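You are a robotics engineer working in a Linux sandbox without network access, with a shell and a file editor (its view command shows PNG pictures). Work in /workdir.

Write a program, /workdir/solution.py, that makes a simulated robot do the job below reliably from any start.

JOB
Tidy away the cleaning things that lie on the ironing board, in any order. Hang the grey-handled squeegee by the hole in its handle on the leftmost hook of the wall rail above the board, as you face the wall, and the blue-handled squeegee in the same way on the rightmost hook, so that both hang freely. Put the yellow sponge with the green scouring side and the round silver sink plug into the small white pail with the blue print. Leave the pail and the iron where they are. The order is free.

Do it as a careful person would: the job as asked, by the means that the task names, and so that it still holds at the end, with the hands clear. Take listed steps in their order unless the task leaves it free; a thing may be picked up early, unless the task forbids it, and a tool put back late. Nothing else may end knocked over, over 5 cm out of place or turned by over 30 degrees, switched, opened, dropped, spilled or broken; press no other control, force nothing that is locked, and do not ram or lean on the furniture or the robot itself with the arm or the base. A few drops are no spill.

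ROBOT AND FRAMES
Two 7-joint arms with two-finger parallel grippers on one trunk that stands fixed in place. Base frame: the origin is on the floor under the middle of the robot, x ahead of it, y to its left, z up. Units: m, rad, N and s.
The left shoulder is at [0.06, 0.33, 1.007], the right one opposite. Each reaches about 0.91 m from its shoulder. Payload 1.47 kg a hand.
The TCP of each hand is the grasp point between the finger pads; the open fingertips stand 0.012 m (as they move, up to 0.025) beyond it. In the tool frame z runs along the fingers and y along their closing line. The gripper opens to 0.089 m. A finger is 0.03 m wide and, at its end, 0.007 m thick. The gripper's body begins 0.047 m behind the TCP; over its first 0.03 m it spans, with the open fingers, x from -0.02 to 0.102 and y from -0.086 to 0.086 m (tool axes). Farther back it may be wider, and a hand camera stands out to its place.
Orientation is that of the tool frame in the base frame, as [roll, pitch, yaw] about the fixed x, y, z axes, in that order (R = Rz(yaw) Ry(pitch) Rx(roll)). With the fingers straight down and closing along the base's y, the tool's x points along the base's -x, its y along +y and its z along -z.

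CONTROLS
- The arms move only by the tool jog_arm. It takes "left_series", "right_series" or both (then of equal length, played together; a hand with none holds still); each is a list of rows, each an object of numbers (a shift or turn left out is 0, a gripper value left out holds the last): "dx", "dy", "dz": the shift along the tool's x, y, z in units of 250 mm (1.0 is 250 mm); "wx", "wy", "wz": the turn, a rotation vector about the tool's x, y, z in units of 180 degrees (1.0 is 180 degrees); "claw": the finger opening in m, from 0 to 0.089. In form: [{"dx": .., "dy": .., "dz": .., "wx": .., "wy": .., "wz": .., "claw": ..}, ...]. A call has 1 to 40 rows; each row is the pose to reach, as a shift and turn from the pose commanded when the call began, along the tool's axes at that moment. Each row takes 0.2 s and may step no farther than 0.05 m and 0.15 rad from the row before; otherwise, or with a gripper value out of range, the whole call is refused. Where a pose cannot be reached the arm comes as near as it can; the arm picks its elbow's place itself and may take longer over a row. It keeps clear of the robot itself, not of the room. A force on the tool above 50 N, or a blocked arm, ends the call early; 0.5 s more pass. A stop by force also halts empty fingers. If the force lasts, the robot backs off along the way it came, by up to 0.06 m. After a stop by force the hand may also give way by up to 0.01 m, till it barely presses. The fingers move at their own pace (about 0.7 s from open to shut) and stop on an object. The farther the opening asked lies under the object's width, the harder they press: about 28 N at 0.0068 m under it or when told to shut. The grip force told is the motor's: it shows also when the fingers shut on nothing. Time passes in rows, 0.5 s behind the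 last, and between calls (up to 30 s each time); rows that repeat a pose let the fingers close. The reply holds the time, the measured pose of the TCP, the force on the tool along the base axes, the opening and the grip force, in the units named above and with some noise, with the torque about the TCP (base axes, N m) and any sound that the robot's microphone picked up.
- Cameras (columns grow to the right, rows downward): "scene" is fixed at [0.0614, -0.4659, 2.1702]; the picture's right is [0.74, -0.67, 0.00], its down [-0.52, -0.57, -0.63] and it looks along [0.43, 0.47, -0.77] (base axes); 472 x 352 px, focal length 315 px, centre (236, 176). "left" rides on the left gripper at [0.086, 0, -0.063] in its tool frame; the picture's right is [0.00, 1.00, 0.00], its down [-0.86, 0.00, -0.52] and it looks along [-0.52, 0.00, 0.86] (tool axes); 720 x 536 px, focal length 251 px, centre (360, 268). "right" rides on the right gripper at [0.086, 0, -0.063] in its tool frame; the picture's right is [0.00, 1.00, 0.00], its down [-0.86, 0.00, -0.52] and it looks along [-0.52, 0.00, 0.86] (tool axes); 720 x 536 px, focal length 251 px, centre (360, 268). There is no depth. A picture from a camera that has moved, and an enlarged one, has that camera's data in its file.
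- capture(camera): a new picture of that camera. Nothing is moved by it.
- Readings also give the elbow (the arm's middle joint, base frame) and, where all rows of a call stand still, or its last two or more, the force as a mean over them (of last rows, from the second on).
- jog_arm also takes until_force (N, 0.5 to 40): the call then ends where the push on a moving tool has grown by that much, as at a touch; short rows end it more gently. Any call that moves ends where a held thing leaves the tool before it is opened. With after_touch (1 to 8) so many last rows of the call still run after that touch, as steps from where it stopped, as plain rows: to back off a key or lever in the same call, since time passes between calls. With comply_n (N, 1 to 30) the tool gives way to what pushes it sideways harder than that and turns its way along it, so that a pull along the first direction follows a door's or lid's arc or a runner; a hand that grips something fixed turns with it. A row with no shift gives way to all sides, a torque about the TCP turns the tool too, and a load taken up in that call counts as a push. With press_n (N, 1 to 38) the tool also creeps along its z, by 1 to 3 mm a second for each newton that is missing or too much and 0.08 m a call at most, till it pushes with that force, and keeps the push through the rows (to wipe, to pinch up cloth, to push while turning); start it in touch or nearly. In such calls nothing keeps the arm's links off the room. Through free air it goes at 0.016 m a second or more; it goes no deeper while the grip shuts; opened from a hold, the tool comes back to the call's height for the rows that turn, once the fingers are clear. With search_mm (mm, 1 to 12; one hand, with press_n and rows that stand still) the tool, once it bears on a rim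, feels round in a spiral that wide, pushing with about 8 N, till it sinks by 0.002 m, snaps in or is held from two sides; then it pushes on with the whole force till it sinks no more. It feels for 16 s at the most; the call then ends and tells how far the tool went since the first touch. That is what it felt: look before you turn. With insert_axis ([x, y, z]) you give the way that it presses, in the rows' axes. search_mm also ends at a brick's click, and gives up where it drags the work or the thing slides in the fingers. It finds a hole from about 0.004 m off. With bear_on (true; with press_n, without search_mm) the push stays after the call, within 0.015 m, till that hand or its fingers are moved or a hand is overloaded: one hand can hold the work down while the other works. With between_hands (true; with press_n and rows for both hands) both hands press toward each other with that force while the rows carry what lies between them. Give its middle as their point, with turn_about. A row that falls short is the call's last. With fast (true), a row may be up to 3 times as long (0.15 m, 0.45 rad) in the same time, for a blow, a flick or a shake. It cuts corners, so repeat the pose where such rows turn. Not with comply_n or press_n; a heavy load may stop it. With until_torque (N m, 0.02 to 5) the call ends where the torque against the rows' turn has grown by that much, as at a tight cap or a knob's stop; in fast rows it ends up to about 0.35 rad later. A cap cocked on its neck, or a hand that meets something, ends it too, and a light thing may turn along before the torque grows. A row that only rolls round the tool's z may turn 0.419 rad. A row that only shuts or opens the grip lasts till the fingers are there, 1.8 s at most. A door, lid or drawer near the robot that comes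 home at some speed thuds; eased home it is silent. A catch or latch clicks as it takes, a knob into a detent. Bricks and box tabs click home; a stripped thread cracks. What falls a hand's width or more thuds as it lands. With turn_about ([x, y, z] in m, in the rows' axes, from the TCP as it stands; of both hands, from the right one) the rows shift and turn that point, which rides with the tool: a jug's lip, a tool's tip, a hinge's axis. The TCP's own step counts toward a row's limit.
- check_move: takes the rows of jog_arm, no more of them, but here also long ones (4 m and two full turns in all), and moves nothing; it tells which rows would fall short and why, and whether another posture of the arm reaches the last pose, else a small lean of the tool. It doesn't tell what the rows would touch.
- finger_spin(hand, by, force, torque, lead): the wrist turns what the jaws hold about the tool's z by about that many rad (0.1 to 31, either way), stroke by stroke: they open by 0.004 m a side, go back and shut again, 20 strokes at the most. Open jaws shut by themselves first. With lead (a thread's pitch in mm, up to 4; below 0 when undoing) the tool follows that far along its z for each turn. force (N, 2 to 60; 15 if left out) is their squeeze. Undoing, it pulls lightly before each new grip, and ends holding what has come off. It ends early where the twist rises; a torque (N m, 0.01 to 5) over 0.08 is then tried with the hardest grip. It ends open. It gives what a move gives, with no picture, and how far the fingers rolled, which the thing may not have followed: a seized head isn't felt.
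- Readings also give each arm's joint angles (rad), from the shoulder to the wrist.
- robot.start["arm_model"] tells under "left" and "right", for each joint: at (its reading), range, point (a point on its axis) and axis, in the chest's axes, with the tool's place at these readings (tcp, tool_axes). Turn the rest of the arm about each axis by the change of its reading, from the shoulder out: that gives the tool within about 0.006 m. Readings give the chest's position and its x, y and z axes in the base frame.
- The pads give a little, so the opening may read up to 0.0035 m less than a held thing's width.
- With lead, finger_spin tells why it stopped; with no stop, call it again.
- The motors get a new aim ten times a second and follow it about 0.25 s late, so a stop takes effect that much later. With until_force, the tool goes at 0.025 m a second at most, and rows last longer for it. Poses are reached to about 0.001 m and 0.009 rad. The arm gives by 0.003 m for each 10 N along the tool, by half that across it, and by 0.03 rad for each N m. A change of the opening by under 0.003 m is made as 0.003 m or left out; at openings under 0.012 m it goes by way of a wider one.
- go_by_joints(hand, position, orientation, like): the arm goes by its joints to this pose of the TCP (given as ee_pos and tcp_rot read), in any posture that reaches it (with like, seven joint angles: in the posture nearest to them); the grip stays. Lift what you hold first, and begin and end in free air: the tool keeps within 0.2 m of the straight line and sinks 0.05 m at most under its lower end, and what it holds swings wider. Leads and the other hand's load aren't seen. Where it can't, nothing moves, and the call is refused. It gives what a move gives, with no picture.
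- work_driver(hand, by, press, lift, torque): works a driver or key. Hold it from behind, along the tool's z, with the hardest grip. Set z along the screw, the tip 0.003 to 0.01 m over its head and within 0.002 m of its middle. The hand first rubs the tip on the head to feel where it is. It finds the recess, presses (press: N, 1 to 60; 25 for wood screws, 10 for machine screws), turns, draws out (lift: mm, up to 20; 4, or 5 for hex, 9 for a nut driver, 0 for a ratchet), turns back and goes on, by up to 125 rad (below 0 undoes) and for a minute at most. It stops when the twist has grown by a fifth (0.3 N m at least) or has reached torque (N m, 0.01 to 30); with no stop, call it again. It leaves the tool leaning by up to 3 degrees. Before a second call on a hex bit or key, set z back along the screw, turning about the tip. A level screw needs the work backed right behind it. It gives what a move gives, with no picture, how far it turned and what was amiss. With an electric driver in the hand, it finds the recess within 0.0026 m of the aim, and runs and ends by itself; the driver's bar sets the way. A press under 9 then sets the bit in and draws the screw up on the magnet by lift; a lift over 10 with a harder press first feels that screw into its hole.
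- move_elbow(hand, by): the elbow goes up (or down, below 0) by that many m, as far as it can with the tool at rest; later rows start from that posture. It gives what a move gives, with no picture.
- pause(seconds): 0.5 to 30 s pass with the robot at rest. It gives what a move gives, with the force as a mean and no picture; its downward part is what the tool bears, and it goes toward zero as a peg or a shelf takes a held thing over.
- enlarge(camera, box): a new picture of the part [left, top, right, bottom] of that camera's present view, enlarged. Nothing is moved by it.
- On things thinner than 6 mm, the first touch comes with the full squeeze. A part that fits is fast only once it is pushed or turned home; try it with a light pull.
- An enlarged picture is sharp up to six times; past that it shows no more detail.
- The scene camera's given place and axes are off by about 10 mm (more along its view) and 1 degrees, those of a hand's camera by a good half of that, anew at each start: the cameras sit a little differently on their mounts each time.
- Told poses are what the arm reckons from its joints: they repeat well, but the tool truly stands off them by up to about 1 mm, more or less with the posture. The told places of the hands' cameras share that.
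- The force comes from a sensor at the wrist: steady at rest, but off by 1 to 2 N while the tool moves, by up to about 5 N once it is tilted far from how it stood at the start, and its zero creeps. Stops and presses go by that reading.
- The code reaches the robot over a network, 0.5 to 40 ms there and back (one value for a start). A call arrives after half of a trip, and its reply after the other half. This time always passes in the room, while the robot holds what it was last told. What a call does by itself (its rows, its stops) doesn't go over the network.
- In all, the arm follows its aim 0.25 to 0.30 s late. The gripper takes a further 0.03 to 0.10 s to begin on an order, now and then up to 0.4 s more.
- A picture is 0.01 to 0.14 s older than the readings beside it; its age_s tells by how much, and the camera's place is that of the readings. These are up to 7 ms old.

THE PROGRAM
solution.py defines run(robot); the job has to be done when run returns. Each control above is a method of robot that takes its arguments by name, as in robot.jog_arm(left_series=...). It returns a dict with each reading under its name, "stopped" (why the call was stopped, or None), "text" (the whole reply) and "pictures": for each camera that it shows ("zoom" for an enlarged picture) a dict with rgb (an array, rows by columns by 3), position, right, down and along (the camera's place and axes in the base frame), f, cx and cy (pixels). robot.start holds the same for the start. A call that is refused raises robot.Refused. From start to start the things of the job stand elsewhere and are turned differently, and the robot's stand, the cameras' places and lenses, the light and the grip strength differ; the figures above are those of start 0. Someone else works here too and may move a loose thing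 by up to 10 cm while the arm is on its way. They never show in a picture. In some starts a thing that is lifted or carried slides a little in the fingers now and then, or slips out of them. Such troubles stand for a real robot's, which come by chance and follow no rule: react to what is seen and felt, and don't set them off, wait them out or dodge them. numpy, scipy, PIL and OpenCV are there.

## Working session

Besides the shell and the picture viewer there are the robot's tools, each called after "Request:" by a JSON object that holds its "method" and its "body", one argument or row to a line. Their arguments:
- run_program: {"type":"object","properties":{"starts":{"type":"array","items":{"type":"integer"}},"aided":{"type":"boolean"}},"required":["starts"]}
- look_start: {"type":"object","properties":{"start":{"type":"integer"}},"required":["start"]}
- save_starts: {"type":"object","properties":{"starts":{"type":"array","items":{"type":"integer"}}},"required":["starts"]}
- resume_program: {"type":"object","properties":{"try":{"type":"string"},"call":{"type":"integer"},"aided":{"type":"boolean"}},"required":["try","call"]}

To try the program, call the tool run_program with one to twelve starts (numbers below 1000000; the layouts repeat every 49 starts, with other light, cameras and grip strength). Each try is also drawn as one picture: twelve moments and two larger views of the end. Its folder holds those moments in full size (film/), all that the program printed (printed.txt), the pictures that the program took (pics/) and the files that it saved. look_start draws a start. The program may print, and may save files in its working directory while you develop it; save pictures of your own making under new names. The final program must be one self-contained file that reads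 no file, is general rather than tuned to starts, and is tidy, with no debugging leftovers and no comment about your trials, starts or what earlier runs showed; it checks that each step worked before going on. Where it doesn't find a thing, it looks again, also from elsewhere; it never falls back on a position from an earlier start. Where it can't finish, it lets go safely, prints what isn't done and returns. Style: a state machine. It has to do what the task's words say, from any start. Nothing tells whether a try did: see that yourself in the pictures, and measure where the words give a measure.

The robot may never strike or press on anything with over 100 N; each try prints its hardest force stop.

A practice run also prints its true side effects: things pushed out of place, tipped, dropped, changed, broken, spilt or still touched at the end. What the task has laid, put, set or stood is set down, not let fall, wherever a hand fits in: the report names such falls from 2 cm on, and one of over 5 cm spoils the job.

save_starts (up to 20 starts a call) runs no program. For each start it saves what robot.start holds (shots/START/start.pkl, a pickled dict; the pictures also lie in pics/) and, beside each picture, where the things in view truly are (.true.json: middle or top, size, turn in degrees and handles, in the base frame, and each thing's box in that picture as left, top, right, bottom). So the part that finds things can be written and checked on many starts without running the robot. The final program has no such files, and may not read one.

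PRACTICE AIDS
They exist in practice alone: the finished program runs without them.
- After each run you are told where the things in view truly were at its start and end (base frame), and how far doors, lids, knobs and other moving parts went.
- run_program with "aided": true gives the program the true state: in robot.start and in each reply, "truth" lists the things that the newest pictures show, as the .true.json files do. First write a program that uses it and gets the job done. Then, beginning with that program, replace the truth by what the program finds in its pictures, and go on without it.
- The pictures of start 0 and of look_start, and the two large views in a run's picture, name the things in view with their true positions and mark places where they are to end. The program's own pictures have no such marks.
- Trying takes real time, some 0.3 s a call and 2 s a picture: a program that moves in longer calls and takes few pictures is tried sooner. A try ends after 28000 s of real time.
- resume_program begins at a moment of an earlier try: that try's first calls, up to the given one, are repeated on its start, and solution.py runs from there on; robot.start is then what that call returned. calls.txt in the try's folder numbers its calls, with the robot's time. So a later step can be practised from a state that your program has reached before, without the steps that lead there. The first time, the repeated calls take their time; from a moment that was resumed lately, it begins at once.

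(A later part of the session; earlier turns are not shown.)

```bash
cd /workdir && cat parts/p4_outlines.py parts/p5_shapes.py
```

```text
# ---------------------------------------------------------------- finding a known shape by its edges

class Outline:
    """The edges of a thing in its own frame, given as (corners, bulge, weight) for each line.

    A line with a bulge runs inside a rounded part, whose silhouette is seen that far to its right.
    """

    def __init__(self, step, *lines):
        points, tangents, bulges, weights = [], [], [], []
        for corners, bulge, weight in lines:
            corners = np.asarray(corners, float)
            runs = np.diff(corners, axis=0)
            along = np.r_[0, np.cumsum(np.linalg.norm(runs, axis=1))]
            count = max(int(along[-1] / step), len(runs))
            at = (np.arange(count) + 0.5) * along[-1] / count
            points.append(np.stack([np.interp(at, along, column) for column in corners.T], 1))
            tangents.append(unit(runs)[np.searchsorted(along, at) - 1])
            bulges.append(np.full(count, bulge))
            weights.append(np.full(count, weight / count))
        self.points, self.tangents = np.vstack(points), np.vstack(tangents)
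        self.bulges, self.weights = np.concatenate(bulges), np.concatenate(weights)
        self.weights /= self.weights.sum()

    def edges(self, view, frames, width):
        """For each pose and point: how surely the picture has an edge there (0 to 1), and whether it is in view."""
        axes = frames[:, :3, :3].transpose(0, 2, 1)
        points = self.points @ axes + frames[:, None, :3, 3]
        side = unit(np.cross(points - view.eye, self.tangents @ axes))
        scale = view.f / max(np.median(view.depth(points[0])), 0.05)
        width = max(width, 0.8 / scale)
        image = view.shades(0.6 * width * scale)
        outer, inner = (view.project(points + side * (self.bulges[:, None] + offset)) for offset in (width, -width))
        step = np.linalg.norm(view.sample(image, outer) - view.sample(image, inner), axis=-1)
        return step / (step + EDGE_STEP), view.sees(outer) & view.sees(inner)

    def score(self, views, frames, width):
        sure, seen = np.array([self.edges(view, frames, width) for view in views]).transpose(1, 0, 2, 3)
        share = seen / np.maximum(seen.sum(0), 1)
        return ((sure * share).sum(0) + UNSEEN_EDGE * ~seen.any(0)) @ self.weights

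    def fit(self, views, frame, spread, finest, rounds=14, pivot=np.zeros(3)):
        """The pose near the frame that fits the pictures best.

        `spread` tells how far the thing may be shifted along its axes, and turned round them at the pivot.
        """
        def varied(amounts):
            return frame @ pose(pivot) @ twist(amounts * spread) @ pose(-pivot)

        random = np.random.default_rng(0)
        farthest = max(max(spread[:3]), max(spread[3:]) * np.linalg.norm(pivot))
        widths = np.geomspace(max(0.3 * farthest, finest), finest, rounds - 4)
        mean, cover = np.zeros(6), np.eye(6)
        for width in np.r_[widths, [finest] * 4]:
            trials = mean + random.normal(size=(180, 6)) @ np.linalg.cholesky(cover + 1e-9 * np.eye(6)).T
            trials[0] = mean
            scores = self.score(views, varied(trials), width) - 0.002 * (trials ** 2).sum(1)
            best = trials[np.argsort(-scores)[:18]]
            mean = np.average(best, axis=0, weights=0.8 ** np.arange(18))
            cover = 0.25 * cover + 0.9 * np.cov(best.T)
        return varied(mean)

    def quality(self, views, frame, width):
        """By how much the edges stand out at this pose above those at poses beside it."""
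        shifts = np.vstack([np.zeros(3), np.random.default_rng(0).normal(size=(24, 3)) * 6 * width])
        scores = self.score(views, np.array([pose(shift) @ frame for shift in shifts]), width)
        return scores[0] - np.median(scores[1:])

    def share_seen(self, views, frame):
        return np.any([self.edges(view, frame[None], 0)[1][0] for view in views], 0) @ self.weights

    def seek(self, views, plane, low, high, cell, angles, count, lay=np.eye(4)):
        """Likely poses with their scores, the best first, in this part of the plane and turned by one of the angles.

        `lay` is the thing's pose on the plane before it is shifted and turned.
        """
        tangents = self.tangents @ lay[:3, :3].T
        bulges = np.where(self.bulges > 0, np.maximum(self.bulges, cell), 0)
        flat = apply(lay, self.points) + bulges[:, None] * unit(np.cross(tangents, Z) + 1e-9)
        rim = int(np.linalg.norm(flat[:, :2], axis=1).max() / cell) + 2
        height = self.weights @ flat[:, 2]
        grid = plane_grid(plane @ pose(height * Z), np.subtract(low, rim * cell), np.add(high, rim * cell), cell)
        maps = edge_maps(views, grid, cell)
        rows, columns = np.subtract(grid.shape[:2], 2 * rim)
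        scores = np.zeros((len(angles), rows, columns), np.float32)
        for total, angle in zip(scores, angles):
            cells = np.round(apply(turn(angle * Z), flat)[:, :2] / cell).astype(int) + rim
            runs = np.round((np.arctan2(tangents[:, 1], tangents[:, 0]) + angle) / np.pi * 8).astype(int) % 8
            for (i, j), run, weight in zip(cells, runs, self.weights):
                total += np.float32(weight) * maps[run, i:i + rows, j:j + columns]
        found = []
        for _ in range(count):
            k, i, j = np.unravel_index(scores.argmax(), scores.shape)
            found.append((scores[k, i, j], plane @ level([low[0] + i * cell, low[1] + j * cell, 0], angles[k]) @ lay))
            alike = np.cos(np.asarray(angles) - angles[k]) > 0.9
            scores[alike, max(i - 6, 0):i + 7, max(j - 6, 0):j + 7] = -1
        return found


EDGE_STEP = 0.15
UNSEEN_EDGE = 0.2


def edge_maps(views, grid, cell):
    """For eight directions: how surely an edge runs that way at each point of the grid."""
    total, weights = np.zeros((8,) + grid.shape[:2], np.float32), np.full(grid.shape[:2], 1e-3, np.float32)
    for view in views:
        pixels = view.project(grid)
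        distance = np.linalg.norm(grid - view.eye, axis=-1)
        seen = cv2.erode(view.sees(pixels).astype(np.uint8), np.ones((3, 3)))
        if not seen.any():
            continue
        flat = view.sample(view.shades(0.45 * cell * view.f / np.median(distance[seen > 0])), pixels)
        down, across = (cv2.Sobel(flat, -1, dx, dy) / 4 for dx, dy in ((0, 1), (1, 0)))
        steps = np.array([np.linalg.norm(across * np.cos(a) - down * np.sin(a), axis=-1)
                          for a in np.arange(8) * np.pi / 8])
        sure = steps / (steps + EDGE_STEP)
        weight = (seen / distance ** 2).astype(np.float32)
        total += weight * (sure - 0.7 * np.roll(sure, 4, 0))
        weights += weight
    return total / weights


# ---------------------------------------------------------------- the shapes of the things

def mirrored(half):
    """A line and its mirror image across the x axis, joined."""
    half = np.array(half, float)
    return np.vstack([half * [1, -1, 1], half[::-1]])


# The board's frame: on its top, at the middle of its square end; x points to the wall and y to the left.
BOARD_HEIGHT_GUESS = 0.88
BOARD_ALONG = np.array([0, 0.008, 0.03, 0.72, 0.80, 0.90, 1.0, 1.08, 1.107, 1.117])
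BOARD_HALF_WIDTH = np.array([0.16, 0.181, 0.189, 0.189, 0.175, 0.136, 0.093, 0.058, 0.04, 0.015])
BOARD = Outline(0.02, (np.c_[np.r_[BOARD_HALF_WIDTH, -BOARD_HALF_WIDTH[::-1], BOARD_HALF_WIDTH[0]],
                             -np.r_[BOARD_ALONG, BOARD_ALONG[::-1], 0], np.full(21, -0.004)], 0, 1))

# A squeegee's frame: in the middle of its hole; x points away from the blade and z along the hole.
SQUEEGEE_HEIGHT = 0.014
HANDLE_EDGE = mirrored([[-0.108, 0.005, -0.002], [-0.08, 0.0058, -0.001], [-0.06, 0.0065, 0], [-0.04, 0.0066, 0],
                        [-0.02, 0.0062, 0], [0.0, 0.0054, 0], [0.003, 0.0049, 0], [0.0053, 0.0034, 0], [0.0066, 0.0012, 0]])
HOLE_RIM = ring(0.0044, 0.009, 24)
BLADE_EDGES = [(np.array(line) * [1, side, 1], 0, weight) for side in (1, -1) for line, weight in (
    ([[-0.168, 0, -0.007], [-0.168, 0.123, -0.007]], 1), ([[-0.1465, 0, -0.003], [-0.1465, 0.123, -0.003]], 1),
    ([[-0.1305, 0.03, -0.01], [-0.1305, 0.123, -0.01]], 0.4), ([[-0.166, 0.123, -0.007], [-0.136, 0.123, -0.005]], 0.7))]
SQUEEGEE = Outline(0.007, (HANDLE_EDGE, 0.008, 3), (HOLE_RIM, 0, 0.8), *BLADE_EDGES)

HANDLE = Outline(0.002, (HANDLE_EDGE[1:-1], 0.008, 3), (HANDLE_EDGE[5:-5], 0.008, 1), (HOLE_RIM, 0, 1.2))

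# Plug, sponge and pail have their frames under their middles.
PLUG_HEIGHT = 0.027
PLUG = Outline(0.005, (ring(0.0335, 0.004), 0, 3), (ring(0.0272, 0.007), 0, 1.2), (ring(0.006, 0.022, 12), 0.004, 1))
PAIL_RADIUS, PAIL_HEIGHT, PAIL_FLOOR, PAIL_TAPER = 0.081, 0.115, 0.004, 0.087
PAIL = Outline(0.006, (ring(PAIL_RADIUS, PAIL_HEIGHT), 0, 1))
SPONGE_SIZE = np.array([0.095, 0.065, 0.032])

# A hook's frame: in the middle of its bow; x points to the wall and y to the left. The rail's is its leftmost hook's.
HOOK_COUNT, HOOK_SPACING, WALL_BEHIND_HOOK = 6, 0.1, 0.07
RAIL_LENGTH = (HOOK_COUNT - 1) * HOOK_SPACING
HOOK_WIRE = np.array([[-0.015, 0, 0.0173], [-0.0148, 0, 0.005], [-0.0127, 0, 0.0005], [-0.008, 0, -0.0017],
                      [0.007, 0, -0.0017], [0.0118, 0, 0.0005], [0.0138, 0, 0.005], [0.0138, 0, 0.046]])
HOOK_TIP, WIRE_RADIUS = HOOK_WIRE[0], 0.0017
SHANK = np.linspace([0.0138, 0, 0.003], [0.0138, 0, 0.06], 8)
BAR = np.array([[0.023, 0.04, 0.054], [0.023, -RAIL_LENGTH - 0.04, 0.054]])


def wire(corners, radius, weight):
    return [(corners, radius, weight / 2), (corners[::-1], radius, weight / 2)]


HOOK = Outline(0.0015, *wire(HOOK_WIRE[:4], WIRE_RADIUS, 3), *wire(HOOK_WIRE[3:], WIRE_RADIUS, 3),
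               (HOOK_TIP + np.outer([-0.001, 0.001], Y), 0, 0.6))
RAIL = Outline(0.012, *wire(BAR, 0.006, 2),
               *(line for k in range(HOOK_COUNT) for line in wire(SHANK - k * HOOK_SPACING * Y, WIRE_RADIUS, 1)))


# A grip: the tool's pose in the thing's frame, and the openings before it, at the thing's sides and when squeezing.
Grip = collections.namedtuple("Grip", "pose opening width squeeze cost")
DOWN = pose(axes=np.diag([1.0, -1, -1]))
FINGER_HALF_WIDTH, PAD_BEHIND_TIP = 0.015, 0.008


def leaning(lean):
    """Fingers down, then leant so that they point toward x and the camera's side comes up."""
    return turn(-np.radians(lean) * Y) @ DOWN


def make_grip(along, floor, lean, spin, width, squeeze, cost):
    """The pads close at this place along x, and the fingertips' lowest corners stay at the floor's height."""
    up = floor + FINGER_HALF_WIDTH * abs(np.sin(np.radians(lean))) + PAD_BEHIND_TIP * np.cos(np.radians(lean))
    tool = level([along, 0, up], np.radians(spin)) @ leaning(lean) @ pose((PAD_BEHIND_TIP - finger_reach(width)) * Z)
    return Grip(tool, min(width + 0.024, OPEN), width, squeeze, cost)


# A way in which a thing may lie: `lay` is its pose on the board, `marks` are points that show its colour.
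Shape = collections.namedtuple("Shape", "outline lay angles marks balls grips")

HANDLE_WIDTH, HANDLE_FLOOR = 0.029, 0.003 - SQUEEGEE_HEIGHT
HANGING_GRIPS = [make_grip(along, HANDLE_FLOOR, lean, 0, HANDLE_WIDTH, 0, cost)
                 for along, lean, cost in ((-0.065, 48, 0.1), (-0.07, 54, 0), (-0.076, 60, 0.1), (-0.085, 66, 0.4))]
SQUEEGEE_SHAPE = Shape(
    SQUEEGEE, pose(SQUEEGEE_HEIGHT * Z), np.radians(np.arange(0, 360, 4)), np.linspace([-0.02, 0, 0.009], [-0.1, 0, 0.007], 9),
    np.vstack([chain([0, 0, 0], [-0.12, 0, -0.002], 0.015, 8), chain([-0.149, -0.11, -0.006], [-0.149, 0.11, -0.006], 0.02, 10)]),
    [make_grip(-0.088, HANDLE_FLOOR, lean, spin, HANDLE_WIDTH, 0, abs(lean) / 100)
     for lean in (-35, -18, 0, 18, 35, 52) for spin in (0, 180)])
PAIL_SHAPE = Shape(PAIL, np.eye(4), [0], ring(0.07, PAIL_HEIGHT, 8), np.array([[0, 0, 0, PAIL_RADIUS - 0.01]]), [])
PLUG_SHAPE = Shape(PLUG, np.eye(4), [0], ring(0.02, 0.01, 8), np.c_[ring(0.021, 0.013, 8), np.full(9, 0.013)],
                   [make_grip(0, 0.013, lean, spin, 0.02, 0, cost)
                    for lean, cost in ((18, 0), (30, 0.5)) for spin in range(0, 360, 30)])


def sponge_shape(size):
    corners = np.array([[1, 1, 2], [-1, 1, 2], [-1, -1, 2], [1, -1, 2], [1, 1, 2]]) * size / 2
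    spots = [np.linspace(0.016 - side / 2, side / 2 - 0.016, int(side / 0.02)) for side in size]
    balls = np.array([[x, y, z + size[2] / 2, 0.017] for x, y, z in itertools.product(*spots)])
    grips = [make_grip(-back * size[0] * np.cos(np.radians(spin)), size[2] - 0.02, lean, spin, size[1], size[1] - 0.015,
                       abs(lean) / 80 + back)
             for lean, back in ((0, 0), (12, 0), (-12, 0), (25, 0), (25, 0.25), (40, 0.25), (55, 0.25)) for spin in (0, 180)]
    return Shape(Outline(0.005, (corners - 0.002 * Z, 0, 1)), np.eye(4), np.radians(np.arange(0, 180, 5)),
                 corners * [0.7, 0.6, 1], balls, grips)


SPONGE_SHAPES = [sponge_shape(SPONGE_SIZE[order]) for order in ([0, 1, 2], [0, 2, 1], [1, 2, 0])]
```

```bash
cd /workdir && cat parts/p6_motion.py
```

```text
# ---------------------------------------------------------------- moving the arms

Option = collections.namedtuple("Option", "cost index q")
BODY_IN_VIEW = 0.95
FEELING_STEP = 0.0006


class Arm:
    """One arm with its hand and camera."""

    def __init__(self, rig, hand):
        self.rig, self.robot, self.hand = rig, rig.robot, hand
        self.kin = Kinematics(rig.robot.start, hand)
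        self.aim = self.pose
        self.load = NO_LOAD
        self.mount = np.zeros(6)
        self.cast = 0.0
        self.calibrations = 0
        self.first_view = self.view(rig.robot.start["pictures"][hand])
        self.told_camera = inverse(self.pose) @ self.first_view.told

    def reading(self, name):
        return np.array(self.rig.readings[f"{self.hand}_{name}"], float)

    @property
    def pose(self):
        return pose(self.reading("ee_pos"), Rotation.from_euler("xyz", self.reading("tcp_rot")).as_matrix())

    @property
    def q(self):
        return self.reading("joint angles")

    @property
    def gap(self):
        return float(self.reading("finger_gap"))

    @property
    def camera(self):
        """The camera's pose in the tool frame."""
        return self.told_camera @ twist(self.mount)

    @property
    def other(self):
        return self.rig.arms["left" if self.hand == "right" else "right"]

    def tool_balls(self):
        return np.vstack([hand_balls(self.gap), self.load])

    def body(self):
        return self.kin.body(self.q, self.tool_balls())

    def obstacle(self):
        return [Balls(self.body() + [0, 0, 0, 0.02])]

    # looking

    def view(self, picture):
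        view = View(picture, self.mount, self.cast)
        view.clear[int(view.centre[1] + BODY_IN_VIEW * view.f):] = 0
        for hull in finger_hulls(self.gap):
            view.hide_hull(apply(self.pose, hull))
        return view

    def look(self):
        picture = self.rig.note(self.robot.capture(camera=self.hand))["pictures"][self.hand]
        return self.view(picture).hide(self.other.body())

    def look_closely(self, points):
        """An enlarged picture that holds these points."""
        whole = self.first_view
        local = apply(inverse(self.pose @ self.camera), points)
        pixels = whole.centre + whole.f * local[:, :2] / np.maximum(local[:, 2:], 0.01)
        span = whole.size * np.clip((np.ptp(pixels, axis=0) / whole.size).max(), 1 / 6, 1)
        corner = np.clip((pixels.min(0) + pixels.max(0) - span) / 2, 0, whole.size - span)
        box = [int(round(v)) for v in np.r_[corner, corner + span]]
        return self.view(self.rig.note(self.robot.enlarge(camera=self.hand, box=box))["pictures"]["zoom"])

    def viewpoint(self, eye, target, camera_side):
        """The tool pose that puts the camera at the eye, looking at the target, on that side of the hand."""
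        lens = self.camera
        axes = axes_from(np.subtract(target, eye), np.asarray(camera_side, float)) @ axes_from(lens[:3, 2], X).T
        return pose(eye - axes @ lens[:3, 3], axes)

    # straight moves

    def jog(self, targets, **options):
        """One row for each pose; returns why the arm stopped early, or None."""
        for first in range(0, len(targets), 40):
            batch = targets[first:first + 40]
            sixes = [untwist(inverse(self.aim) @ target) / [0.25, 0.25, 0.25, np.pi, np.pi, np.pi] for target in batch]
            rows = [dict(zip(("dx", "dy", "dz", "wx", "wy", "wz"), map(float, six))) for six in sixes]
            stopped = self.call(self.robot.jog_arm, **{f"{self.hand}_series": rows}, **options)
            self.aim = self.pose if stopped or self.miss(batch[-1]) > 0.006 else batch[-1]
            if stopped:
                return stopped
        return None

    def call(self, control, **arguments):
        try:
            return self.rig.note(control(**arguments))["stopped"]
        except self.robot.Refused as refusal:
            raise Trouble(f"a move of the {self.hand} arm was refused: {refusal}") from None

    def miss(self, target):
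        six = untwist(inverse(self.pose) @ target)
        return np.linalg.norm(six[:3]) + 0.05 * np.linalg.norm(six[3:])

    def slide(self, *targets, step=0.03, **options):
        rows = [self.aim]
        for target in targets:
            rows += between(rows[-1], target, step, min(0.12, 8 * step))
        return self.jog(rows[1:], **options)

    def move(self, *targets, step=0.03):
        """A straight move through free air."""
        stopped = self.slide(*targets, step=step)
        if not stopped and self.miss(targets[-1]) > 0.006:
            stopped = self.slide(targets[-1], step=step)
        if stopped or self.miss(targets[-1]) > 0.01:
            raise Trouble(f"the {self.hand} hand did not get there: {stopped or 'out of reach'}")

    def settle(self, target, point=(0, 0, 0), within=0.0007):
        """Works off what is left between the target and the measured place of this point of the tool."""
        for _ in range(3):
            left = apply(target, point) - apply(self.pose, point)
            if np.linalg.norm(left) < within:
                return
            self.jog([pose(left) @ self.aim])
            self.aim = target

    def lower(self, target, force):
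        """Goes gently to the target or to the first touch; returns by how much it stayed above the target."""
        self.slide(target, step=0.005, until_force=force)
        return self.pose[2, 3] - target[2, 3]

    def claw(self, gap):
        self.call(self.robot.jog_arm, **{f"{self.hand}_series": [{"claw": float(gap)}]})

    def wait(self, seconds):
        self.call(self.robot.pause, seconds=seconds)

    def force(self):
        self.wait(0.5)
        return self.reading("ft_force")

    def feel(self, way, farthest, force):
        """Goes that way in very small steps till it is held with this force; False where nothing holds it."""
        unloaded = self.force()
        for _ in range(int(farthest / FEELING_STEP)):
            self.move(pose(FEELING_STEP * way) @ self.aim)
            met = (unloaded - self.force()) @ way
            note("feel", round(met, 1))
            if met > force:
                return True
        return False

    # planning

    def postures(self, targets, seeds):
        """Postures for each of the target poses: the target's index and the joint angles."""
        index = np.repeat(np.arange(len(targets)), seeds)
        spread = np.tile(np.linspace(0, 1, seeds) ** 0.4, len(targets))[:, None]
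        anywhere = self.rig.random.uniform(*SEED_RANGE.T, (len(index), 7))
        q, reached = self.kin.solve(targets[index], self.q + spread * (anywhere - self.q), 30, 0.2)
        return index[reached], q[reached]

    def track(self, paths, q, tool_balls, obstacles):
        """Follows pose paths as straight moves do; gives the least room and the least slack on each."""
        room, slack = np.full(len(q), 1.0), np.full(len(q), 1.0)
        q = q.copy()
        for k in range(paths.shape[1]):
            live = np.flatnonzero((slack > 0) & (room > -0.03))
            if not len(live):
                break
            after, reached = self.kin.solve(paths[live, k], q[live], 10, 0.0)
            smooth = np.abs(after - q[live]).max(1) < 0.8
            slack[live] = np.minimum(slack[live], np.where(reached & smooth, self.kin.slack(after), -1))
            room[live] = np.minimum(room[live], self.kin.clearance(after, tool_balls, obstacles))
            q[live] = after
        return room, slack

    def can_follow(self, path, obstacles):
        """Whether straight moves lead from the present posture along this path."""
        dense = [self.pose]
        for target in path:
            dense += between(dense[-1], target, 0.03, 0.15)
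        room, slack = self.track(np.array([dense[1:]]), self.q[None], self.tool_balls(), obstacles)
        return room[0] > -0.008 and slack[0] > 0.08

    def options(self, paths, obstacles, tool_balls, costs, effort):
        """Ways to follow one of these pose paths (of equal length), the best first; effort counts the postures tried."""
        paths = np.asarray(paths)
        near = np.flatnonzero(self.kin.within_reach(paths).all(1))
        if not len(near):
            return []
        index, q = self.postures(paths[near, 0], int(np.clip(effort // len(near), 4, 80)))
        index = near[index]
        room, slack = self.track(paths[index], q, tool_balls, obstacles)
        cost = (0.15 * posture_distance(q, self.q) + 40 * np.maximum(0.03 - room, 0) + 3 * np.maximum(0.5 - slack, 0)
                + np.asarray(costs)[index])
        return [Option(cost[k], index[k], q[k]) for k in np.argsort(cost) if room[k] > 0 and slack[k] > 0.15]

    def route(self, goal, obstacles):
        """Postures that lead to the goal through free air, or None: two random trees grow till they meet."""
        start, balls, random = self.q, self.tool_balls(), self.rig.random
        ends = self.kin.clearance(np.array([start, goal]), balls, obstacles)

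        def advance(a, b):
            q = np.linspace(a, b, int(posture_distance(a, b) / 0.05) + 2)
            needed = np.minimum(0.03, np.minimum(ends[0] + 0.04 * posture_distance(q, start),
                                                 ends[1] + 0.04 * posture_distance(q, goal)) - 0.004)
            blocked = np.flatnonzero(self.kin.clearance(q, balls, obstacles) < needed)
            return (q[max(blocked[0] - 3, 0)], False) if len(blocked) else (b, True)

        def grow(tree, target):
            branch = tree[np.argmin(posture_distance(np.array([branch[-1] for branch in tree]), target))]
            end, arrived = advance(branch[-1], target)
            tree.append(branch + [end])
            return arrived

        def shorten(path):
            kept = [0]
            while kept[-1] < len(path) - 1:
                kept.append(next(k for k in range(len(path) - 1, kept[-1], -1)
                                 if k == kept[-1] + 1 or advance(path[kept[-1]], path[k])[1]))
            return [path[k] for k in kept]

        trees = [[start]], [[goal]]
        for attempt in range(260):
            one, two = trees[attempt % 2], trees[1 - attempt % 2]
            if attempt:
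                sample = start + random.uniform() * (goal - start) + random.normal(0, 0.3 + attempt / 200, 7)
                grow(one, np.clip(sample, self.kin.limits[:, 0] + 0.3, self.kin.limits[:, 1] - 0.2).clip(BENT))
            if grow(two, one[-1][-1]):
                path = trees[0][-1] + trees[1][-1][-2::-1]
                for _ in range(3):
                    path = shorten(path)
                    path = [q for a, b in zip(path, path[1:]) for q in np.linspace(a, b, 3, endpoint=False)] + [goal]
                    path = shorten(path[::-1])[::-1]
                return path[1:]
        return None

    def travel(self, route):
        """Goes along a route; False where the robot refuses a step or takes another posture.

        Straight moves are the more foreseeable, so they are used for as long as they keep to the route's postures.
        """
        corners = [self.q] + route
        ahead = [q for a, b in zip(corners, corners[1:])
                 for q in np.linspace(a, b, int(posture_distance(a, b) / 0.15) + 2)[1:]]
        while ahead:
            tools, q, count = self.kin.tool_pose(np.array(ahead)), self.q[None], 0
            while count < len(ahead):
                after, reached = self.kin.solve(tools[count], q, 10, 0.0)
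                if not reached[0] or posture_distance(after[0], ahead[count]) > 0.25 or self.kin.slack(after[0]) < 0.1:
                    break
                q, count = after, count + 1
            if count:
                self.move(*tools[:count], step=0.04)
                TR.jogged(self, q[0], ahead[count - 1], count)
            else:
                count = min(3, len(ahead))
                if not self.go_by_joints(ahead[count - 1]):
                    return False
            if posture_distance(self.q, ahead[count - 1]) > 0.5:
                return False
            ahead = ahead[count:]
        return True

    def go_by_joints(self, q):
        target = self.kin.tool_pose(q)[0]
        try:
            stopped = self.call(self.robot.go_by_joints, hand=self.hand, position=target[:3, 3].tolist(),
                                orientation=Rotation.from_matrix(target[:3, :3]).as_euler("xyz").tolist(), like=q.tolist())
        except Trouble as trouble:
            print(trouble)
            return False
        self.aim = self.pose if stopped else target
        if stopped:
            raise Trouble(f"the {self.hand} arm was stopped on its way: {stopped}")
        return True

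    def go(self, options, obstacles):
        """Goes to the first posture of the best option that has a free route; returns that option's index."""
        tried = []
        for option in options:
            if len(tried) < 6 and all(posture_distance(option.q, q) > 0.3 for q in tried):
                tried.append(option.q)
                route = self.route(option.q, obstacles + self.other.obstacle())
                if route is not None and self.travel(route):
                    return option.index
        raise Trouble(f"the {self.hand} arm finds no free way")

    def go_along(self, ways, obstacles, on_the_way, effort):
        """Goes to the beginning of the best of these ways (cost, pose path) and returns its index."""
        costs, paths = zip(*ways)
        return self.go(self.options(paths, obstacles + self.other.obstacle(), hand_balls(self.gap), costs, effort), on_the_way)


class Rig:
    """The robot and its newest readings."""

    def __init__(self, robot):
        self.robot = robot
        self.readings = dict(robot.start)
        self.random = np.random.default_rng(0)
        self.arms = {hand: Arm(self, hand) for hand in HANDS}

    def note(self, reply):
        self.readings.update(reply)
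        return reply
```

```bash
cd /workdir && cat parts/p7_world.py parts/p8_plans.py
```

```text
# ---------------------------------------------------------------- the room and the things in it

BOARD_AREA = [-0.22, -1.12], [0.22, 0.02]
FACING_WALL = pose(axes=np.c_[Z, Y, -X])
MOUNT_SPREAD = np.array([0.01, 0.01, 0.01, 0.02, 0.02, 0.02, 0.03])
BLUE_TINT, NO_TINT, SPONGE_TINT = (-9, -0.2), (-0.2, 0.13), (0.13, 9)


def locate_board(views):
    angles = np.radians(np.arange(-70, 71, 2))
    (score, frame), = BOARD.seek(views, pose(BOARD_HEIGHT_GUESS * Z), [0, -0.4], [1.1, 0.9], 0.012, angles, 1)
    return BOARD.fit(views, frame, [0.015, 0.015, 0.01, 0, 0, 0.02], 0.004) if score > 0.25 else None


def locate_rail(views, board):
    """Tries upright planes behind the board, one after the other."""
    lay = inverse(FACING_WALL) @ pose(RAIL_LENGTH / 2 * Y)
    found = [RAIL.seek(views, board @ pose(away * X) @ FACING_WALL, [0.35, -1.0], [1.0, -0.2], 0.004, [0], 1, lay)[0]
             for away in np.arange(0.1, 0.52, 0.012)]
    frames = [RAIL.fit(views, frame, [0.006, 0.004, 0.003, 0, 0, 0.012], 0.0015)
              for _, frame in sorted(found, key=lambda one: -one[0])[:6]]
    frames += [frame @ pose(side * HOOK_SPACING * Y) for frame in frames for side in (1, -1)]
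    qualities = [RAIL.quality(views, frame, 0.0015) for frame in frames]
    note("rail", np.round(qualities, 2))
    return frames[np.argmax(qualities)] if max(qualities) > 0.13 else None


def calibrate(views, patch):
    """The camera's true mount and the board's true height: with them all views agree on the cover's specks."""
    def misses(guess):
        for view in views:
            view.remount(guess[:6])
        apart = [views[a].on_plane(here, guess[6]) - views[b].on_plane(there, guess[6]) for a, b, here, there in matches]
        return np.r_[np.vstack(apart)[:, :2].ravel() / 0.001, (guess - first) / MOUNT_SPREAD]

    first = guess = np.r_[np.zeros(6), patch[2, 3]]
    for search in (25, 5):
        patch = pose((guess[6] - patch[2, 3]) * Z) @ patch
        matches = fabric_matches([view.remount(guess[:6]) for view in views], patch, search)
        if sum(len(here) for _, _, here, _ in matches) < 40:
            return None
        guess = least_squares(misses, guess, loss="cauchy", f_scale=0.5, x_scale=0.01).x
    note("calibration", sum(len(m[2]) for m in matches), len(matches), np.round(guess * 1000, 1), np.median(np.abs(misses(guess))).round(2))
    return guess if np.median(np.abs(misses(guess))) < 0.5 else None


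class Thing:
    """A loose thing: the shapes that it may lie in, the range of its tint, and the hook that it belongs on, if any."""

    def __init__(self, name, shapes, tints, least_quality, hook=None):
        self.name, self.shapes, self.tints, self.least_quality, self.hook = name, shapes, tints, least_quality, hook
        self.shape, self.frame = shapes[0], None
        self.lying, self.done = True, False
        self.tries = self.threadings = 0

    def balls(self):
        return moved_balls(self.frame, self.shape.balls)

    def coloured(self, views, points):
        """The share of these points that have the thing's tint."""
        tints = np.array([view.tint(points) for view in views])
        return ((tints > self.tints[0]) & (tints < self.tints[1])).sum() / max((~np.isnan(tints)).sum(), 3)

    def rate(self, views, shape, frame, others):
        """The fitted pose and its quality, which is zero where the colour is wrong or another thing is in the way."""
        frame = shape.outline.fit(views, frame, [0.004, 0.004, 0, 0, 0, 0.04 * (len(shape.angles) > 1)], 0.0012, 9)
        balls = moved_balls(frame, shape.balls)
        possible = (self.coloured(views, apply(frame, shape.marks)) > 0.7
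                    and all((other.distance(balls[:, :3]) - balls[:, 3]).min() > -0.018 for other in others))
        return possible * shape.outline.quality(views, frame, 0.0012), shape, frame

    def search(self, views, plane, area, others):
        return [self.rate(views, shape, frame, others) for shape in self.shapes
                for _, frame in shape.outline.seek(views, plane, *area, 0.004, shape.angles, 8, shape.lay)]

    def find(self, views, board, others):
        """Looks where the thing was and, if that place is in view and empty, all over the board."""
        rated, share = [], 1
        if self.frame is not None:
            share = self.shape.outline.share_seen(views, self.frame)
            quality, shape, frame = self.rate(views, self.shape, self.frame, others)
            rated.append((quality / max(share, 0.45), shape, frame))
        if share > 0.4 and not (rated and rated[0][0] > 1.3 * self.least_quality):
            rated += self.search(views, board, BOARD_AREA, others)
        quality, shape, frame = max(rated, key=lambda one: one[0])
        TR.found(self, quality, frame, len(rated))
        if quality > self.least_quality:
            self.shape, self.frame = shape, frame
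        return quality > self.least_quality


class World:
    def __init__(self, board):
        self.board, self.rail = board, None
        self.pail = Thing("pail", [PAIL_SHAPE], (-9, 9), 0.18)
        self.plug = Thing("sink plug", [PLUG_SHAPE], NO_TINT, 0.145)
        self.sponge = Thing("sponge", SPONGE_SHAPES, SPONGE_TINT, 0.24)
        self.things = [self.plug, self.sponge, Thing("grey squeegee", [SQUEEGEE_SHAPE], NO_TINT, 0.17, hook=0),
                       Thing("blue squeegee", [SQUEEGEE_SHAPE], BLUE_TINT, 0.17, hook=HOOK_COUNT - 1)]

    def update(self, views):
        """Finds the things in these pictures, the large ones first; returns those that were seen."""
        seen = [self.pail] if self.pail.find(views, self.board, []) else []
        for view in views if seen else []:
            view.hide_hull(apply(self.pail.frame, np.vstack([PAIL.points, PAIL_SHAPE.marks * [1, 1, 0]])))
        for thing in self.things[::-1]:
            if thing.lying and thing.find(views, self.board, [Balls(other.balls()) for other in seen]):
                seen.append(thing)
        return seen

    def in_pail(self, thing, view):
        """Whether a picture from above the pail shows this thing in it."""
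        if thing is self.sponge:
            share = thing.coloured([view], plane_grid(self.pail.frame @ pose(0.04 * Z), [-0.05] * 2, [0.05] * 2, 0.005))
            note("sponge share", share)
            return share > 0.2
        height = PAIL_FLOOR + self.sponge.done * SPONGE_SIZE[2]
        rated = thing.search([view], self.pail.frame @ pose(height * Z), ([-0.042] * 2, [0.042] * 2), [])
        note("plug in pail", np.round([r[0] for r in rated], 2))
        return max(quality for quality, _, _ in rated) > thing.least_quality

    def hook(self, thing):
        return self.rail @ pose(-thing.hook * HOOK_SPACING * Y)

    def room(self):
        """What stands fast or hangs. The arms also keep out of the space beyond the rail's ends, for shelves and walls."""
        iron = Box(self.board, [-0.16, -0.01, -1], [0.18, 0.2, 0.15])
        behind = Box(np.eye(4), [-2, -2, 0], [-0.35, 2, 3])
        if self.rail is None:
            return [iron, behind] + [Box(self.board, low, high) for low, high in (
                ([0.2, -3, -1], [2, 3, 2]), ([0.11, -3, 0.62], [2, 3, 2]), ([-0.12, -0.18, 0.3], [2, 3, 2]),
                ([-3, -3, -1], [3, -1.10, 2]))]
        hanging = [Box(self.hook(thing), [-0.035, -0.135, -0.18], [1, 0.135, 0])
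                   for thing in self.things if thing.done and thing.hook is not None]
        return [iron, behind] + hanging + [Box(self.rail, low, high) for low, high in (
            ([WALL_BEHIND_HOOK, -3, -2], [2, 3, 2]), ([-0.018, -RAIL_LENGTH - 0.06, -0.005], [1, 0.06, 0.08]),
            ([-0.25, 0.33, -0.24], [2, 3, 2]), ([-0.12, 0.36, -0.38], [2, 3, 2]),
            ([-3, -3, -2], [3, -RAIL_LENGTH - 0.42, 2]))]

    def top(self):
        return Box(self.board, [-3, -3, -1], [3, 3, 0])

    def aloft(self):
        """The obstacles for moves that stay above everything on the board, wherever that may lie."""
        return self.room() + [self.top(), Box(self.board, [-0.19, -0.92, -1], [0.19, 0, PAIL_HEIGHT + 0.005])]

    def loose(self, but):
        """The things on the board as obstacles; the pail's handle stands out from it."""
        return [Column(thing.frame[:3, 3], PAIL_RADIUS + 0.01, thing.frame[2, 3] + PAIL_HEIGHT) if thing is self.pail
                else Balls(thing.balls())
                for thing in [self.pail] + self.things if thing.lying and thing.frame is not None and thing is not but]

    def down_to(self, thing):
        """The obstacles for a move down to this thing."""
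        return self.room() + [Touchable(self.top())] + self.loose(thing)

    def is_free(self, place, thing):
        balls = moved_balls(place, thing.shape.balls)
        return all((other.distance(balls[:, :3]) - balls[:, 3]).min() > -0.005 for other in self.room() + self.loose(thing))

    def free_places(self, thing):
        """Poses in which the thing lies wholly on the board and well clear of the others."""
        spots = itertools.product(np.arange(-0.16, 0.17, 0.04), np.arange(-0.95, 0, 0.05), np.radians(np.arange(0, 360, 15)))
        places = np.array([level([x, y, 0], angle) for x, y, angle in spots]) @ thing.shape.lay
        points = thing.shape.balls[:, :3] @ places[:, :3, :3].transpose(0, 2, 1) + places[:, None, :3, 3]
        inside = np.minimum(np.interp(-points[..., 1], BOARD_ALONG, BOARD_HALF_WIDTH) - np.abs(points[..., 0]), -points[..., 1])
        room = np.min([other.distance(apply(self.board, points)) - thing.shape.balls[:, 3]
                       for other in self.room() + self.loose(thing)], 0)
        return self.board @ places[(inside.min(1) > 0.015) & (room.min(1) > 0.02)]


# ---------------------------------------------------------------- planning

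Plan = collections.namedtuple("Plan", "cost thing arm grip options place")
HOVER = 0.15
RELEASE = 0.009

# The way of a hole on to its hook, in the hook's frame (mm and degrees). Over the tip the hole is nearly upright:
# how far under its middle its axis crosses the wire, its height, and what is added to the entry tilt.
ENTRY_ROWS = [(9, 36, 4), (9, 26, 4), (7, 22, 2), (4.75, 17.5, 1), (2.5, 14, 0), (0, 10.9, 0)]
# Then the squeegee swings down: the hole's x and z, and the tilt.
SWING_ROWS = [(-14.6, 9.8, 24), (-13.8, 8.2, 32), (-12.9, 6.3, 40), (-11.8, 3.8, 50), (-10, 2, 60), (-8.5, 1.2, 66),
              (-6.5, 0.3, 74), (-4.5, -0.5, 82)]
SIGHT_SIDES = (0.07, 0, -0.07)
HOLE_AHEAD = -0.002
BACK_OFF = 0.08

# A style of hanging: the entry tilt, the spin about the hole that eases the reach, and the tilt when letting go.
Style = collections.namedtuple("Style", "entry spin last cost")
STYLES = [Style(entry, spin, last, (entry - 8) / 25 + abs(spin) / 70 + (82 - last) / 40)
          for entry in (8, 14, 20) for spin in (0, 18, -18, 36, -36) for last in (82, 66)]


def at_hook(hook, place, tilt, spin):
    fade = np.clip((65 - tilt) / 40, 0, 1)
    return hook @ pose(place) @ turn(-np.radians(tilt) * Y) @ turn(np.radians(spin * fade) * Z)


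def sighting_poses(hook, style):
    """Poses of the squeegee from which the hand's camera sees the hook."""
    return [at_hook(hook, [-0.065, side, -0.02], 30, style.spin) for side in SIGHT_SIDES]


def entry_poses(hook, style):
    rows = [(HOOK_TIP[0] + HOLE_AHEAD - under / 1000 * np.sin(np.radians(style.entry + tilt)), z / 1000, style.entry + tilt)
            for under, z, tilt in ENTRY_ROWS]
    return [at_hook(hook, [x, 0, z], tilt, style.spin) for x, z, tilt in [(-0.045, *rows[0][1:])] + rows]


def swing_poses(hook, style):
    return [at_hook(hook, [x / 1000, 0, z / 1000], tilt, style.spin) for x, z, tilt in SWING_ROWS if tilt <= style.last]


def hanging_path(hook, style, grip_pose):
    """The tool's path at the hook: sighting, threading, swinging and backing off."""
    swing = swing_poses(hook, style)
    swing += swing[-1:] * (len(SWING_ROWS) - len(swing))
    return np.array(sighting_poses(hook, style) + entry_poses(hook, style) + swing
                    + [pose(-BACK_OFF * hook[:3, 0]) @ swing[-1]]) @ grip_pose


def descent(target):
    return [pose(height * Z) @ target for height in np.linspace(HOVER, 0, 5)]


def pail_poses(world, thing, grip):
    """Tool poses that bring the thing deep into the pail with the hand clear of its wall, and their costs."""
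    load = moved_balls(inverse(grip.pose), thing.shape.balls)
    balls = np.vstack([load, hand_balls(grip.width + RELEASE)])
    support = PAIL_FLOOR + world.plug.done * PLUG_HEIGHT + world.sponge.done * SPONGE_SIZE[2]
    falls, shifts = np.arange(0.05, -0.001, -0.002), np.arange(-0.03, 0.031, 0.003)
    found = []
    for lean in range(-12, 43, 6):
        x, y, z, radius = moved_balls(leaning(lean), balls).T
        lowest = support - (z - radius)[:len(load)].min()
        below_rim = PAIL_HEIGHT - (z + lowest + np.r_[np.arange(0.12, 0.05, -0.01), falls][:, None, None])
        wall = PAIL_RADIUS - 0.002 - PAIL_TAPER * np.maximum(below_rim, 0)
        room = (np.hypot(np.maximum(wall - np.hypot(x + shifts[:, None], y), 0), np.minimum(below_rim, 0)) - radius).min(-1)
        room = np.minimum.accumulate(room)[-len(falls):]
        tilt = np.arccos(np.clip((leaning(lean) @ inverse(grip.pose))[2, 2], -1, 1))
        cost = np.where(room > 0.003, 50 * falls[:, None] + 80 * np.maximum(0.01 - room, 0) + tilt, np.inf)
        i, j = np.unravel_index(cost.argmin(), cost.shape)
        found.append((cost[i, j], pose([shifts[j], 0, lowest + falls[i]]) @ leaning(lean)))
    found = [one for one in sorted(found, key=lambda one: one[0])[:3] if np.isfinite(one[0])]
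    return [(cost, world.pail.frame @ turn(angle * Z) @ tool)
            for cost, tool in found for angle in np.radians(np.arange(0, 360, 30))]


def goal_ways(world, thing, grip):
    """Paths on which a hand with this grip brings the thing where it belongs, and their costs."""
    if thing.hook is None:
        return [(cost, descent(tool)) for cost, tool in pail_poses(world, thing, grip)]
    return [(style.cost, hanging_path(world.hook(thing), style, grip.pose)) for style in STYLES]


def goal_obstacles(world, thing):
    return world.down_to(world.pail) if thing.hook is None else world.aloft()


def best_of_each(options, keys):
    """The least cost for each key that has an option."""
    return {keys[option.index]: option.cost for option in options[::-1]}


def useful_grips(world, arm, thing):
    """The grips with which this arm gets the thing to its goal; their costs include that way's."""
    grips = thing.shape.grips if thing.hook is None else HANGING_GRIPS
    ways = [(k, cost, path) for k, grip in enumerate(grips) for cost, path in goal_ways(world, thing, grip)]
    if not ways:
        return []
    keys, costs, paths = zip(*ways)
    options = arm.options(paths, goal_obstacles(world, thing), hand_balls(grips[0].width), costs, 2000)
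    return [grips[k]._replace(cost=grips[k].cost + cost) for k, cost in best_of_each(options, keys).items()]


def pick_options(world, arm, thing, frames, grips):
    """Options to go down to the thing in one of these poses; an option's index counts the grips within the poses."""
    if not len(frames) or not grips:
        return []
    paths = [descent(frame @ grip.pose) for frame in frames for grip in grips]
    costs = [grip.cost for _ in frames for grip in grips]
    return arm.options(paths, world.down_to(thing), hand_balls(grips[0].opening), costs, 1500)


def plan_direct(world, thing, useful):
    """A plan to take the thing from where it lies to its goal, or None."""
    plans = []
    for arm, grips in useful.items():
        options = pick_options(world, arm, thing, [thing.frame], grips)
        if options:
            best = options[0]
            plans.append(Plan(best.cost, thing, arm, grips[best.index], [o for o in options if o.index == best.index], None))
    return min(plans, key=lambda plan: plan.cost, default=None)


def plan_shift(world, thing, useful, random):
    """A plan to lay the thing elsewhere on the board, so that it can be taken to its goal from there, or None."""
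    places = world.free_places(thing)
    places = places[random.permutation(len(places))[:400]]
    worth = np.full(len(places), np.inf)
    for arm, grips in useful.items():
        for option in pick_options(world, arm, thing, places, grips):
            worth[option.index // len(grips)] = min(worth[option.index // len(grips)], option.cost)
    order = [k for k in np.argsort(worth)[:40] if np.isfinite(worth[k])]
    plans = []
    for arm in useful:
        options = pick_options(world, arm, thing, [thing.frame], thing.shape.grips)
        picks = best_of_each(options, range(len(thing.shape.grips)))
        keys = list(picks)
        grips = [thing.shape.grips[k]._replace(cost=picks[k]) for k in keys]
        for put in pick_options(world, arm, thing, places[order], grips):
            place, k = order[put.index // len(keys)], keys[put.index % len(keys)]
            plans.append(Plan(put.cost + 2 * worth[place], thing, arm, thing.shape.grips[k],
                              [o for o in options if o.index == k], places[place]))
    return min(plans, key=lambda plan: plan.cost, default=None)
```

```bash
cd /workdir && sed -n 1,260p parts/p9_job.py
```

```text
# ---------------------------------------------------------------- the state machine

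MOST_TRIES, MOST_RETRIES, MOST_TROUBLES = 7, 3, 30
TOUCH = 6.0

# Views for calibrating a camera: its side, and how far its eye is along and over the board and its aim along it.
CALIBRATION_VIEWS = [(1, 0.25, 0.215, 0.07), (1, -0.09, 0.25, -0.07), (-1, -0.07, 0.26, -0.07), (-1, -0.11, 0.215, 0.07)]
SURVEY_SPOTS = {"left": (-0.18, -0.4), "right": (-0.74, -0.52)}


class Job:
    """Each state is a method that returns the next state. A state that raises Trouble leads to `recover`."""

    def __init__(self, robot):
        self.rig = Rig(robot)
        self.arm = self.rig.arms["right"]
        self.parked = {self.arm.other}
        self.calibrated = set()
        self.world = self.plan = None
        self.entered = collections.Counter()
        self.troubles = self.retries = 0
        self.way_back = []
        self.held = self.goal = None
        self.hook = self.style = self.unloaded = self.aside = None

    def run(self):
        state = self.find_board
        while state is not None:
            self.entered[state] += 1
            TR.state(self, state)
            try:
                state = state()
            except Trouble as trouble:
                print(f"{state.__name__}: {trouble}")
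                self.troubles += 1
                ending = {self.give_up: self.clear_away, self.clear_away: self.report}
                hopeless = self.troubles >= MOST_TROUBLES if self.held is None else self.retries > 3 * MOST_RETRIES
                state = ending.get(state, self.give_up if hopeless else self.recover)

    # getting to know the room

    def find_board(self):
        if self.entered[self.find_board] == 1:
            views = [arm.first_view for arm in self.rig.arms.values()]
        else:
            for arm in self.rig.arms.values():
                arm.move(arm.aim @ turn(0.4 * (-1) ** self.entered[self.find_board] * Z) @ pose(-0.02 * Z))
            views = [arm.look() for arm in self.rig.arms.values()]
        board = locate_board(views)
        if board is None:
            raise Trouble("the ironing board is not seen")
        self.world = World(board)
        return self.set_up

    def set_up(self):
        """Goes on with what is still unknown; the left arm stays still till the wall is known."""
        left, right = (self.rig.arms[hand] for hand in HANDS)
        if self.world is None:
            return self.find_board if self.entered[self.find_board] < 4 else self.report
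        if right not in self.calibrated:
            self.use(right)
            return self.calibrate
        if self.world.rail is None and self.entered[self.find_rail] < 4:
            return self.find_rail
        if left not in self.calibrated:
            self.use(left)
            return self.calibrate
        return self.survey

    def calibrate(self):
        arm, world = self.arm, self.world
        arm.calibrations += 1
        if arm.calibrations == 3:
            self.calibrated.add(arm)
        along = apply(inverse(world.board), arm.kin.shoulder)[1]
        along += np.sign(-0.5 - along) * 0.1 * arm.calibrations
        patch = world.board @ pose(np.clip(along, -0.72, -0.22) * Y)
        views = [self.look_from(apply(patch, [0, eye, up]), apply(patch, aim * Y), side * patch[:3, 1] + 1.5 * Z, 50)
                 for side, eye, up, aim in CALIBRATION_VIEWS]
        arm.cast += np.nanmedian([view.tint(plane_grid(patch, [-0.15, -0.2], [0.15, 0.2], 0.01)) for view in views])
        found = calibrate(views, patch)
        if found is None:
            raise Trouble(f"the {arm.hand} camera's views do not agree")
        arm.mount, world.board[2, 3] = found[:6], found[6]
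        self.calibrated.add(arm)
        return self.set_up

    def find_rail(self):
        board, again = self.world.board, self.entered[self.find_rail] - 1
        x, y, _ = apply(inverse(board), self.arm.kin.shoulder)
        eyes = [[min(x + 0.25, -0.17), y + side + 0.04 * again, 0.56 + 0.05 * again * (-1) ** again] for side in (0.08, 0.35)]
        views = [self.look_from(apply(board, eye), apply(board, [0.3, -0.58, 0.62]), Z) for eye in eyes]
        self.world.rail = locate_rail(views, board)
        if self.world.rail is None:
            raise Trouble("the hook rail is not seen")
        return self.set_up

    def survey(self):
        """Looks over the whole board, each time from slightly other places."""
        world, views = self.world, []
        aside = 0.05 * np.sin(2.4 * (self.entered[self.survey] - 1))
        for arm in (self.arm, self.arm.other):
            self.use(arm)
            for along in SURVEY_SPOTS[arm.hand]:
                views.append(self.look_from(apply(world.board, [-0.03, along + aside, 0.34]),
                                            apply(world.board, [-0.05, along + aside, 0]), -world.board[:3, 0]))
        seen = world.update(views)
        for thing in [world.pail] + self.left_to_do():
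            if thing not in seen:
                thing.frame = None
        return self.check_pail if world.pail in seen and (world.plug not in seen or world.sponge not in seen) else self.choose

    # choosing and taking a thing

    def choose(self):
        world = self.world
        ready = [thing for thing in self.left_to_do() if thing.frame is not None
                 and (world.pail.frame if thing.hook is None else world.rail) is not None]
        waiting = [world.sponge] if world.plug in ready and world.sponge in ready else []
        for things in ([thing for thing in ready if thing not in waiting], waiting):
            useful = {}
            for thing in things:
                useful[thing] = {arm: useful_grips(world, arm, thing) for arm in self.rig.arms.values()}
                self.plan = plan_direct(world, thing, useful[thing])
                if self.plan:
                    return self.approach
            for thing in things:
                self.plan = plan_shift(world, thing, useful[thing], self.rig.random)
                if self.plan:
                    return self.approach
        if not self.left_to_do():
            return self.clear_away
        for thing in self.left_to_do():
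            thing.tries += 2
        raise Trouble("not seen or out of reach: " + ", ".join(thing.name for thing in self.world.things if not thing.done))

    def approach(self):
        plan = self.plan
        plan.thing.tries += 1
        self.retries = 0
        self.use(plan.arm)
        self.arm.claw(plan.grip.opening)
        self.arm.go(plan.options, self.world.aloft())
        return self.align

    def align(self):
        """Goes down in two stages, and looks before each one whether the things still lie where they did."""
        arm, world, thing = self.arm, self.world, self.plan.thing
        for height in (0.06, 0):
            before = thing.frame
            if thing not in world.update([arm.look()]):
                raise Trouble(f"the {thing.name} is not where it was")
            thing.frame = nearest_alike(thing, before)
            moved = np.linalg.norm(thing.balls() - moved_balls(before, thing.shape.balls), axis=1).max()
            target = thing.frame @ self.plan.grip.pose
            above = pose((arm.aim[2, 3] - target[2, 3]) * Z) @ target
            if moved > 0.02 or not arm.can_follow([above, target], world.down_to(thing)):
                print(f"things have moved near the {thing.name}")
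                self.go_back()
                return self.choose
            arm.move(above)
            self.way_back.append(above)
            if arm.lower(pose(height * Z) @ target, TOUCH) > 0.004:
                raise Trouble(f"the hand met something over the {thing.name}")
        return self.grasp

    def grasp(self):
        arm, thing, grip = self.arm, self.plan.thing, self.plan.grip
        arm.claw(grip.squeeze)
        note("gap", arm.gap, arm.reading("finger_force"))
        if not self.grip_is_right():
            raise Trouble(f"the fingers did not close on the {thing.name}")
        self.take_load(inverse(arm.pose) @ thing.frame)
        thing.lying = False
        arm.move(pose(0.02 * Z) @ arm.aim, step=0.007)
        arm.move(pose((HOVER - 0.02) * Z) @ arm.aim)
        self.way_back = []
        self.check_hold()
        return self.carry

    def carry(self):
        if self.plan.place is not None or self.retries > MOST_RETRIES:
            return self.go_to_place
        return self.go_to_pail if self.plan.thing.hook is None else self.sight_hook

    def go_to_place(self):
        """Brings the thing over a free place on the board, the planned one if it can be had."""
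        arm, world, thing = self.arm, self.world, self.plan.thing
        planned = thing.frame if self.plan.place is None else self.plan.place
        free = world.free_places(thing)
        places = [planned, *free[self.rig.random.permutation(len(free))[:200]]]
        usable = [place for place in places if world.is_free(place, thing)]
        ways = [(5 * (place is not planned or self.retries % 2), descent(place @ inverse(self.held))) for place in usable]
        self.goal = usable[arm.go_along(ways, world.down_to(thing), world.aloft(), 3000)]
        world.update([arm.look().hide(moved_balls(arm.pose, arm.load))])
        if not world.is_free(self.goal, thing):
            raise Trouble(f"the place for the {thing.name} is no longer free")
        return self.set_down

    def set_down(self):
        arm, thing = self.arm, self.plan.thing
        self.check_hold()
        self.way_back = [arm.aim]
        target = self.goal @ inverse(self.held)
        arm.move(pose((arm.aim[2, 3] - target[2, 3]) * Z) @ target)
        if arm.lower(target, 4.0) > 0.012:
            raise Trouble(f"the {thing.name} met something over the board")
        self.release(self.plan.grip.opening)
        thing.frame = self.goal
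        self.go_back()
        if thing not in self.world.update([arm.look()]):
            raise Trouble(f"the {thing.name} is not seen where it was laid")
        return self.choose

    # the pail

    def go_to_pail(self):
        arm, world = self.arm, self.world
        poses = pail_poses(world, self.plan.thing, self.plan.grip)
        ways = [(cost, descent(tool)) for cost, tool in poses]
        target = poses[arm.go_along(ways, world.down_to(world.pail), world.aloft(), 1000)][1]
        self.goal = inverse(world.pail.frame) @ target
        return self.put_in_pail

    def put_in_pail(self):
        arm, world, pail = self.arm, self.world, self.world.pail
        before = pail.frame
        if not pail.find([arm.look().hide(moved_balls(arm.pose, arm.load))], world.board, []):
            raise Trouble("the pail is not seen")
        if np.linalg.norm(pail.frame[:3, 3] - before[:3, 3]) > 0.015:
            print("the pail has moved")
            return self.go_to_pail
        self.check_hold()
        target = pose(pail.frame[:3, 3] - before[:3, 3]) @ before @ self.goal
        arm.move(pose(HOVER * Z) @ target)
        self.way_back = [arm.aim]
        left = arm.lower(target, 3.5)
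        note("left", left, arm.reading("ft_force"))
        if left > 0.02:
            raise Trouble(f"the {self.plan.thing.name} met something on its way into the pail")
        self.release(self.plan.grip.width + RELEASE)
        self.plan.thing.frame = None
        self.go_back()
        return self.check_pail

    def check_pail(self):
        """Looks into the pail for those of its things that do not lie on the board."""
        world = self.world
        missing = [thing for thing in (world.plug, world.sponge) if thing.frame is None and not thing.done]
        if missing:
            self.use(min(self.rig.arms.values(), key=lambda arm: np.linalg.norm(world.pail.frame[:3, 3] - arm.kin.shoulder)
                         - 0.15 * (arm is self.arm)))
            self.arm.claw(OPEN)
            view = self.look_from(apply(world.pail.frame, 0.28 * Z), world.pail.frame[:3, 3], -world.board[:3, 0])
            world.pail.find([view], world.board, [])
            for thing in missing:
                thing.done = world.in_pail(thing, view)
                thing.lying = not thing.done
```

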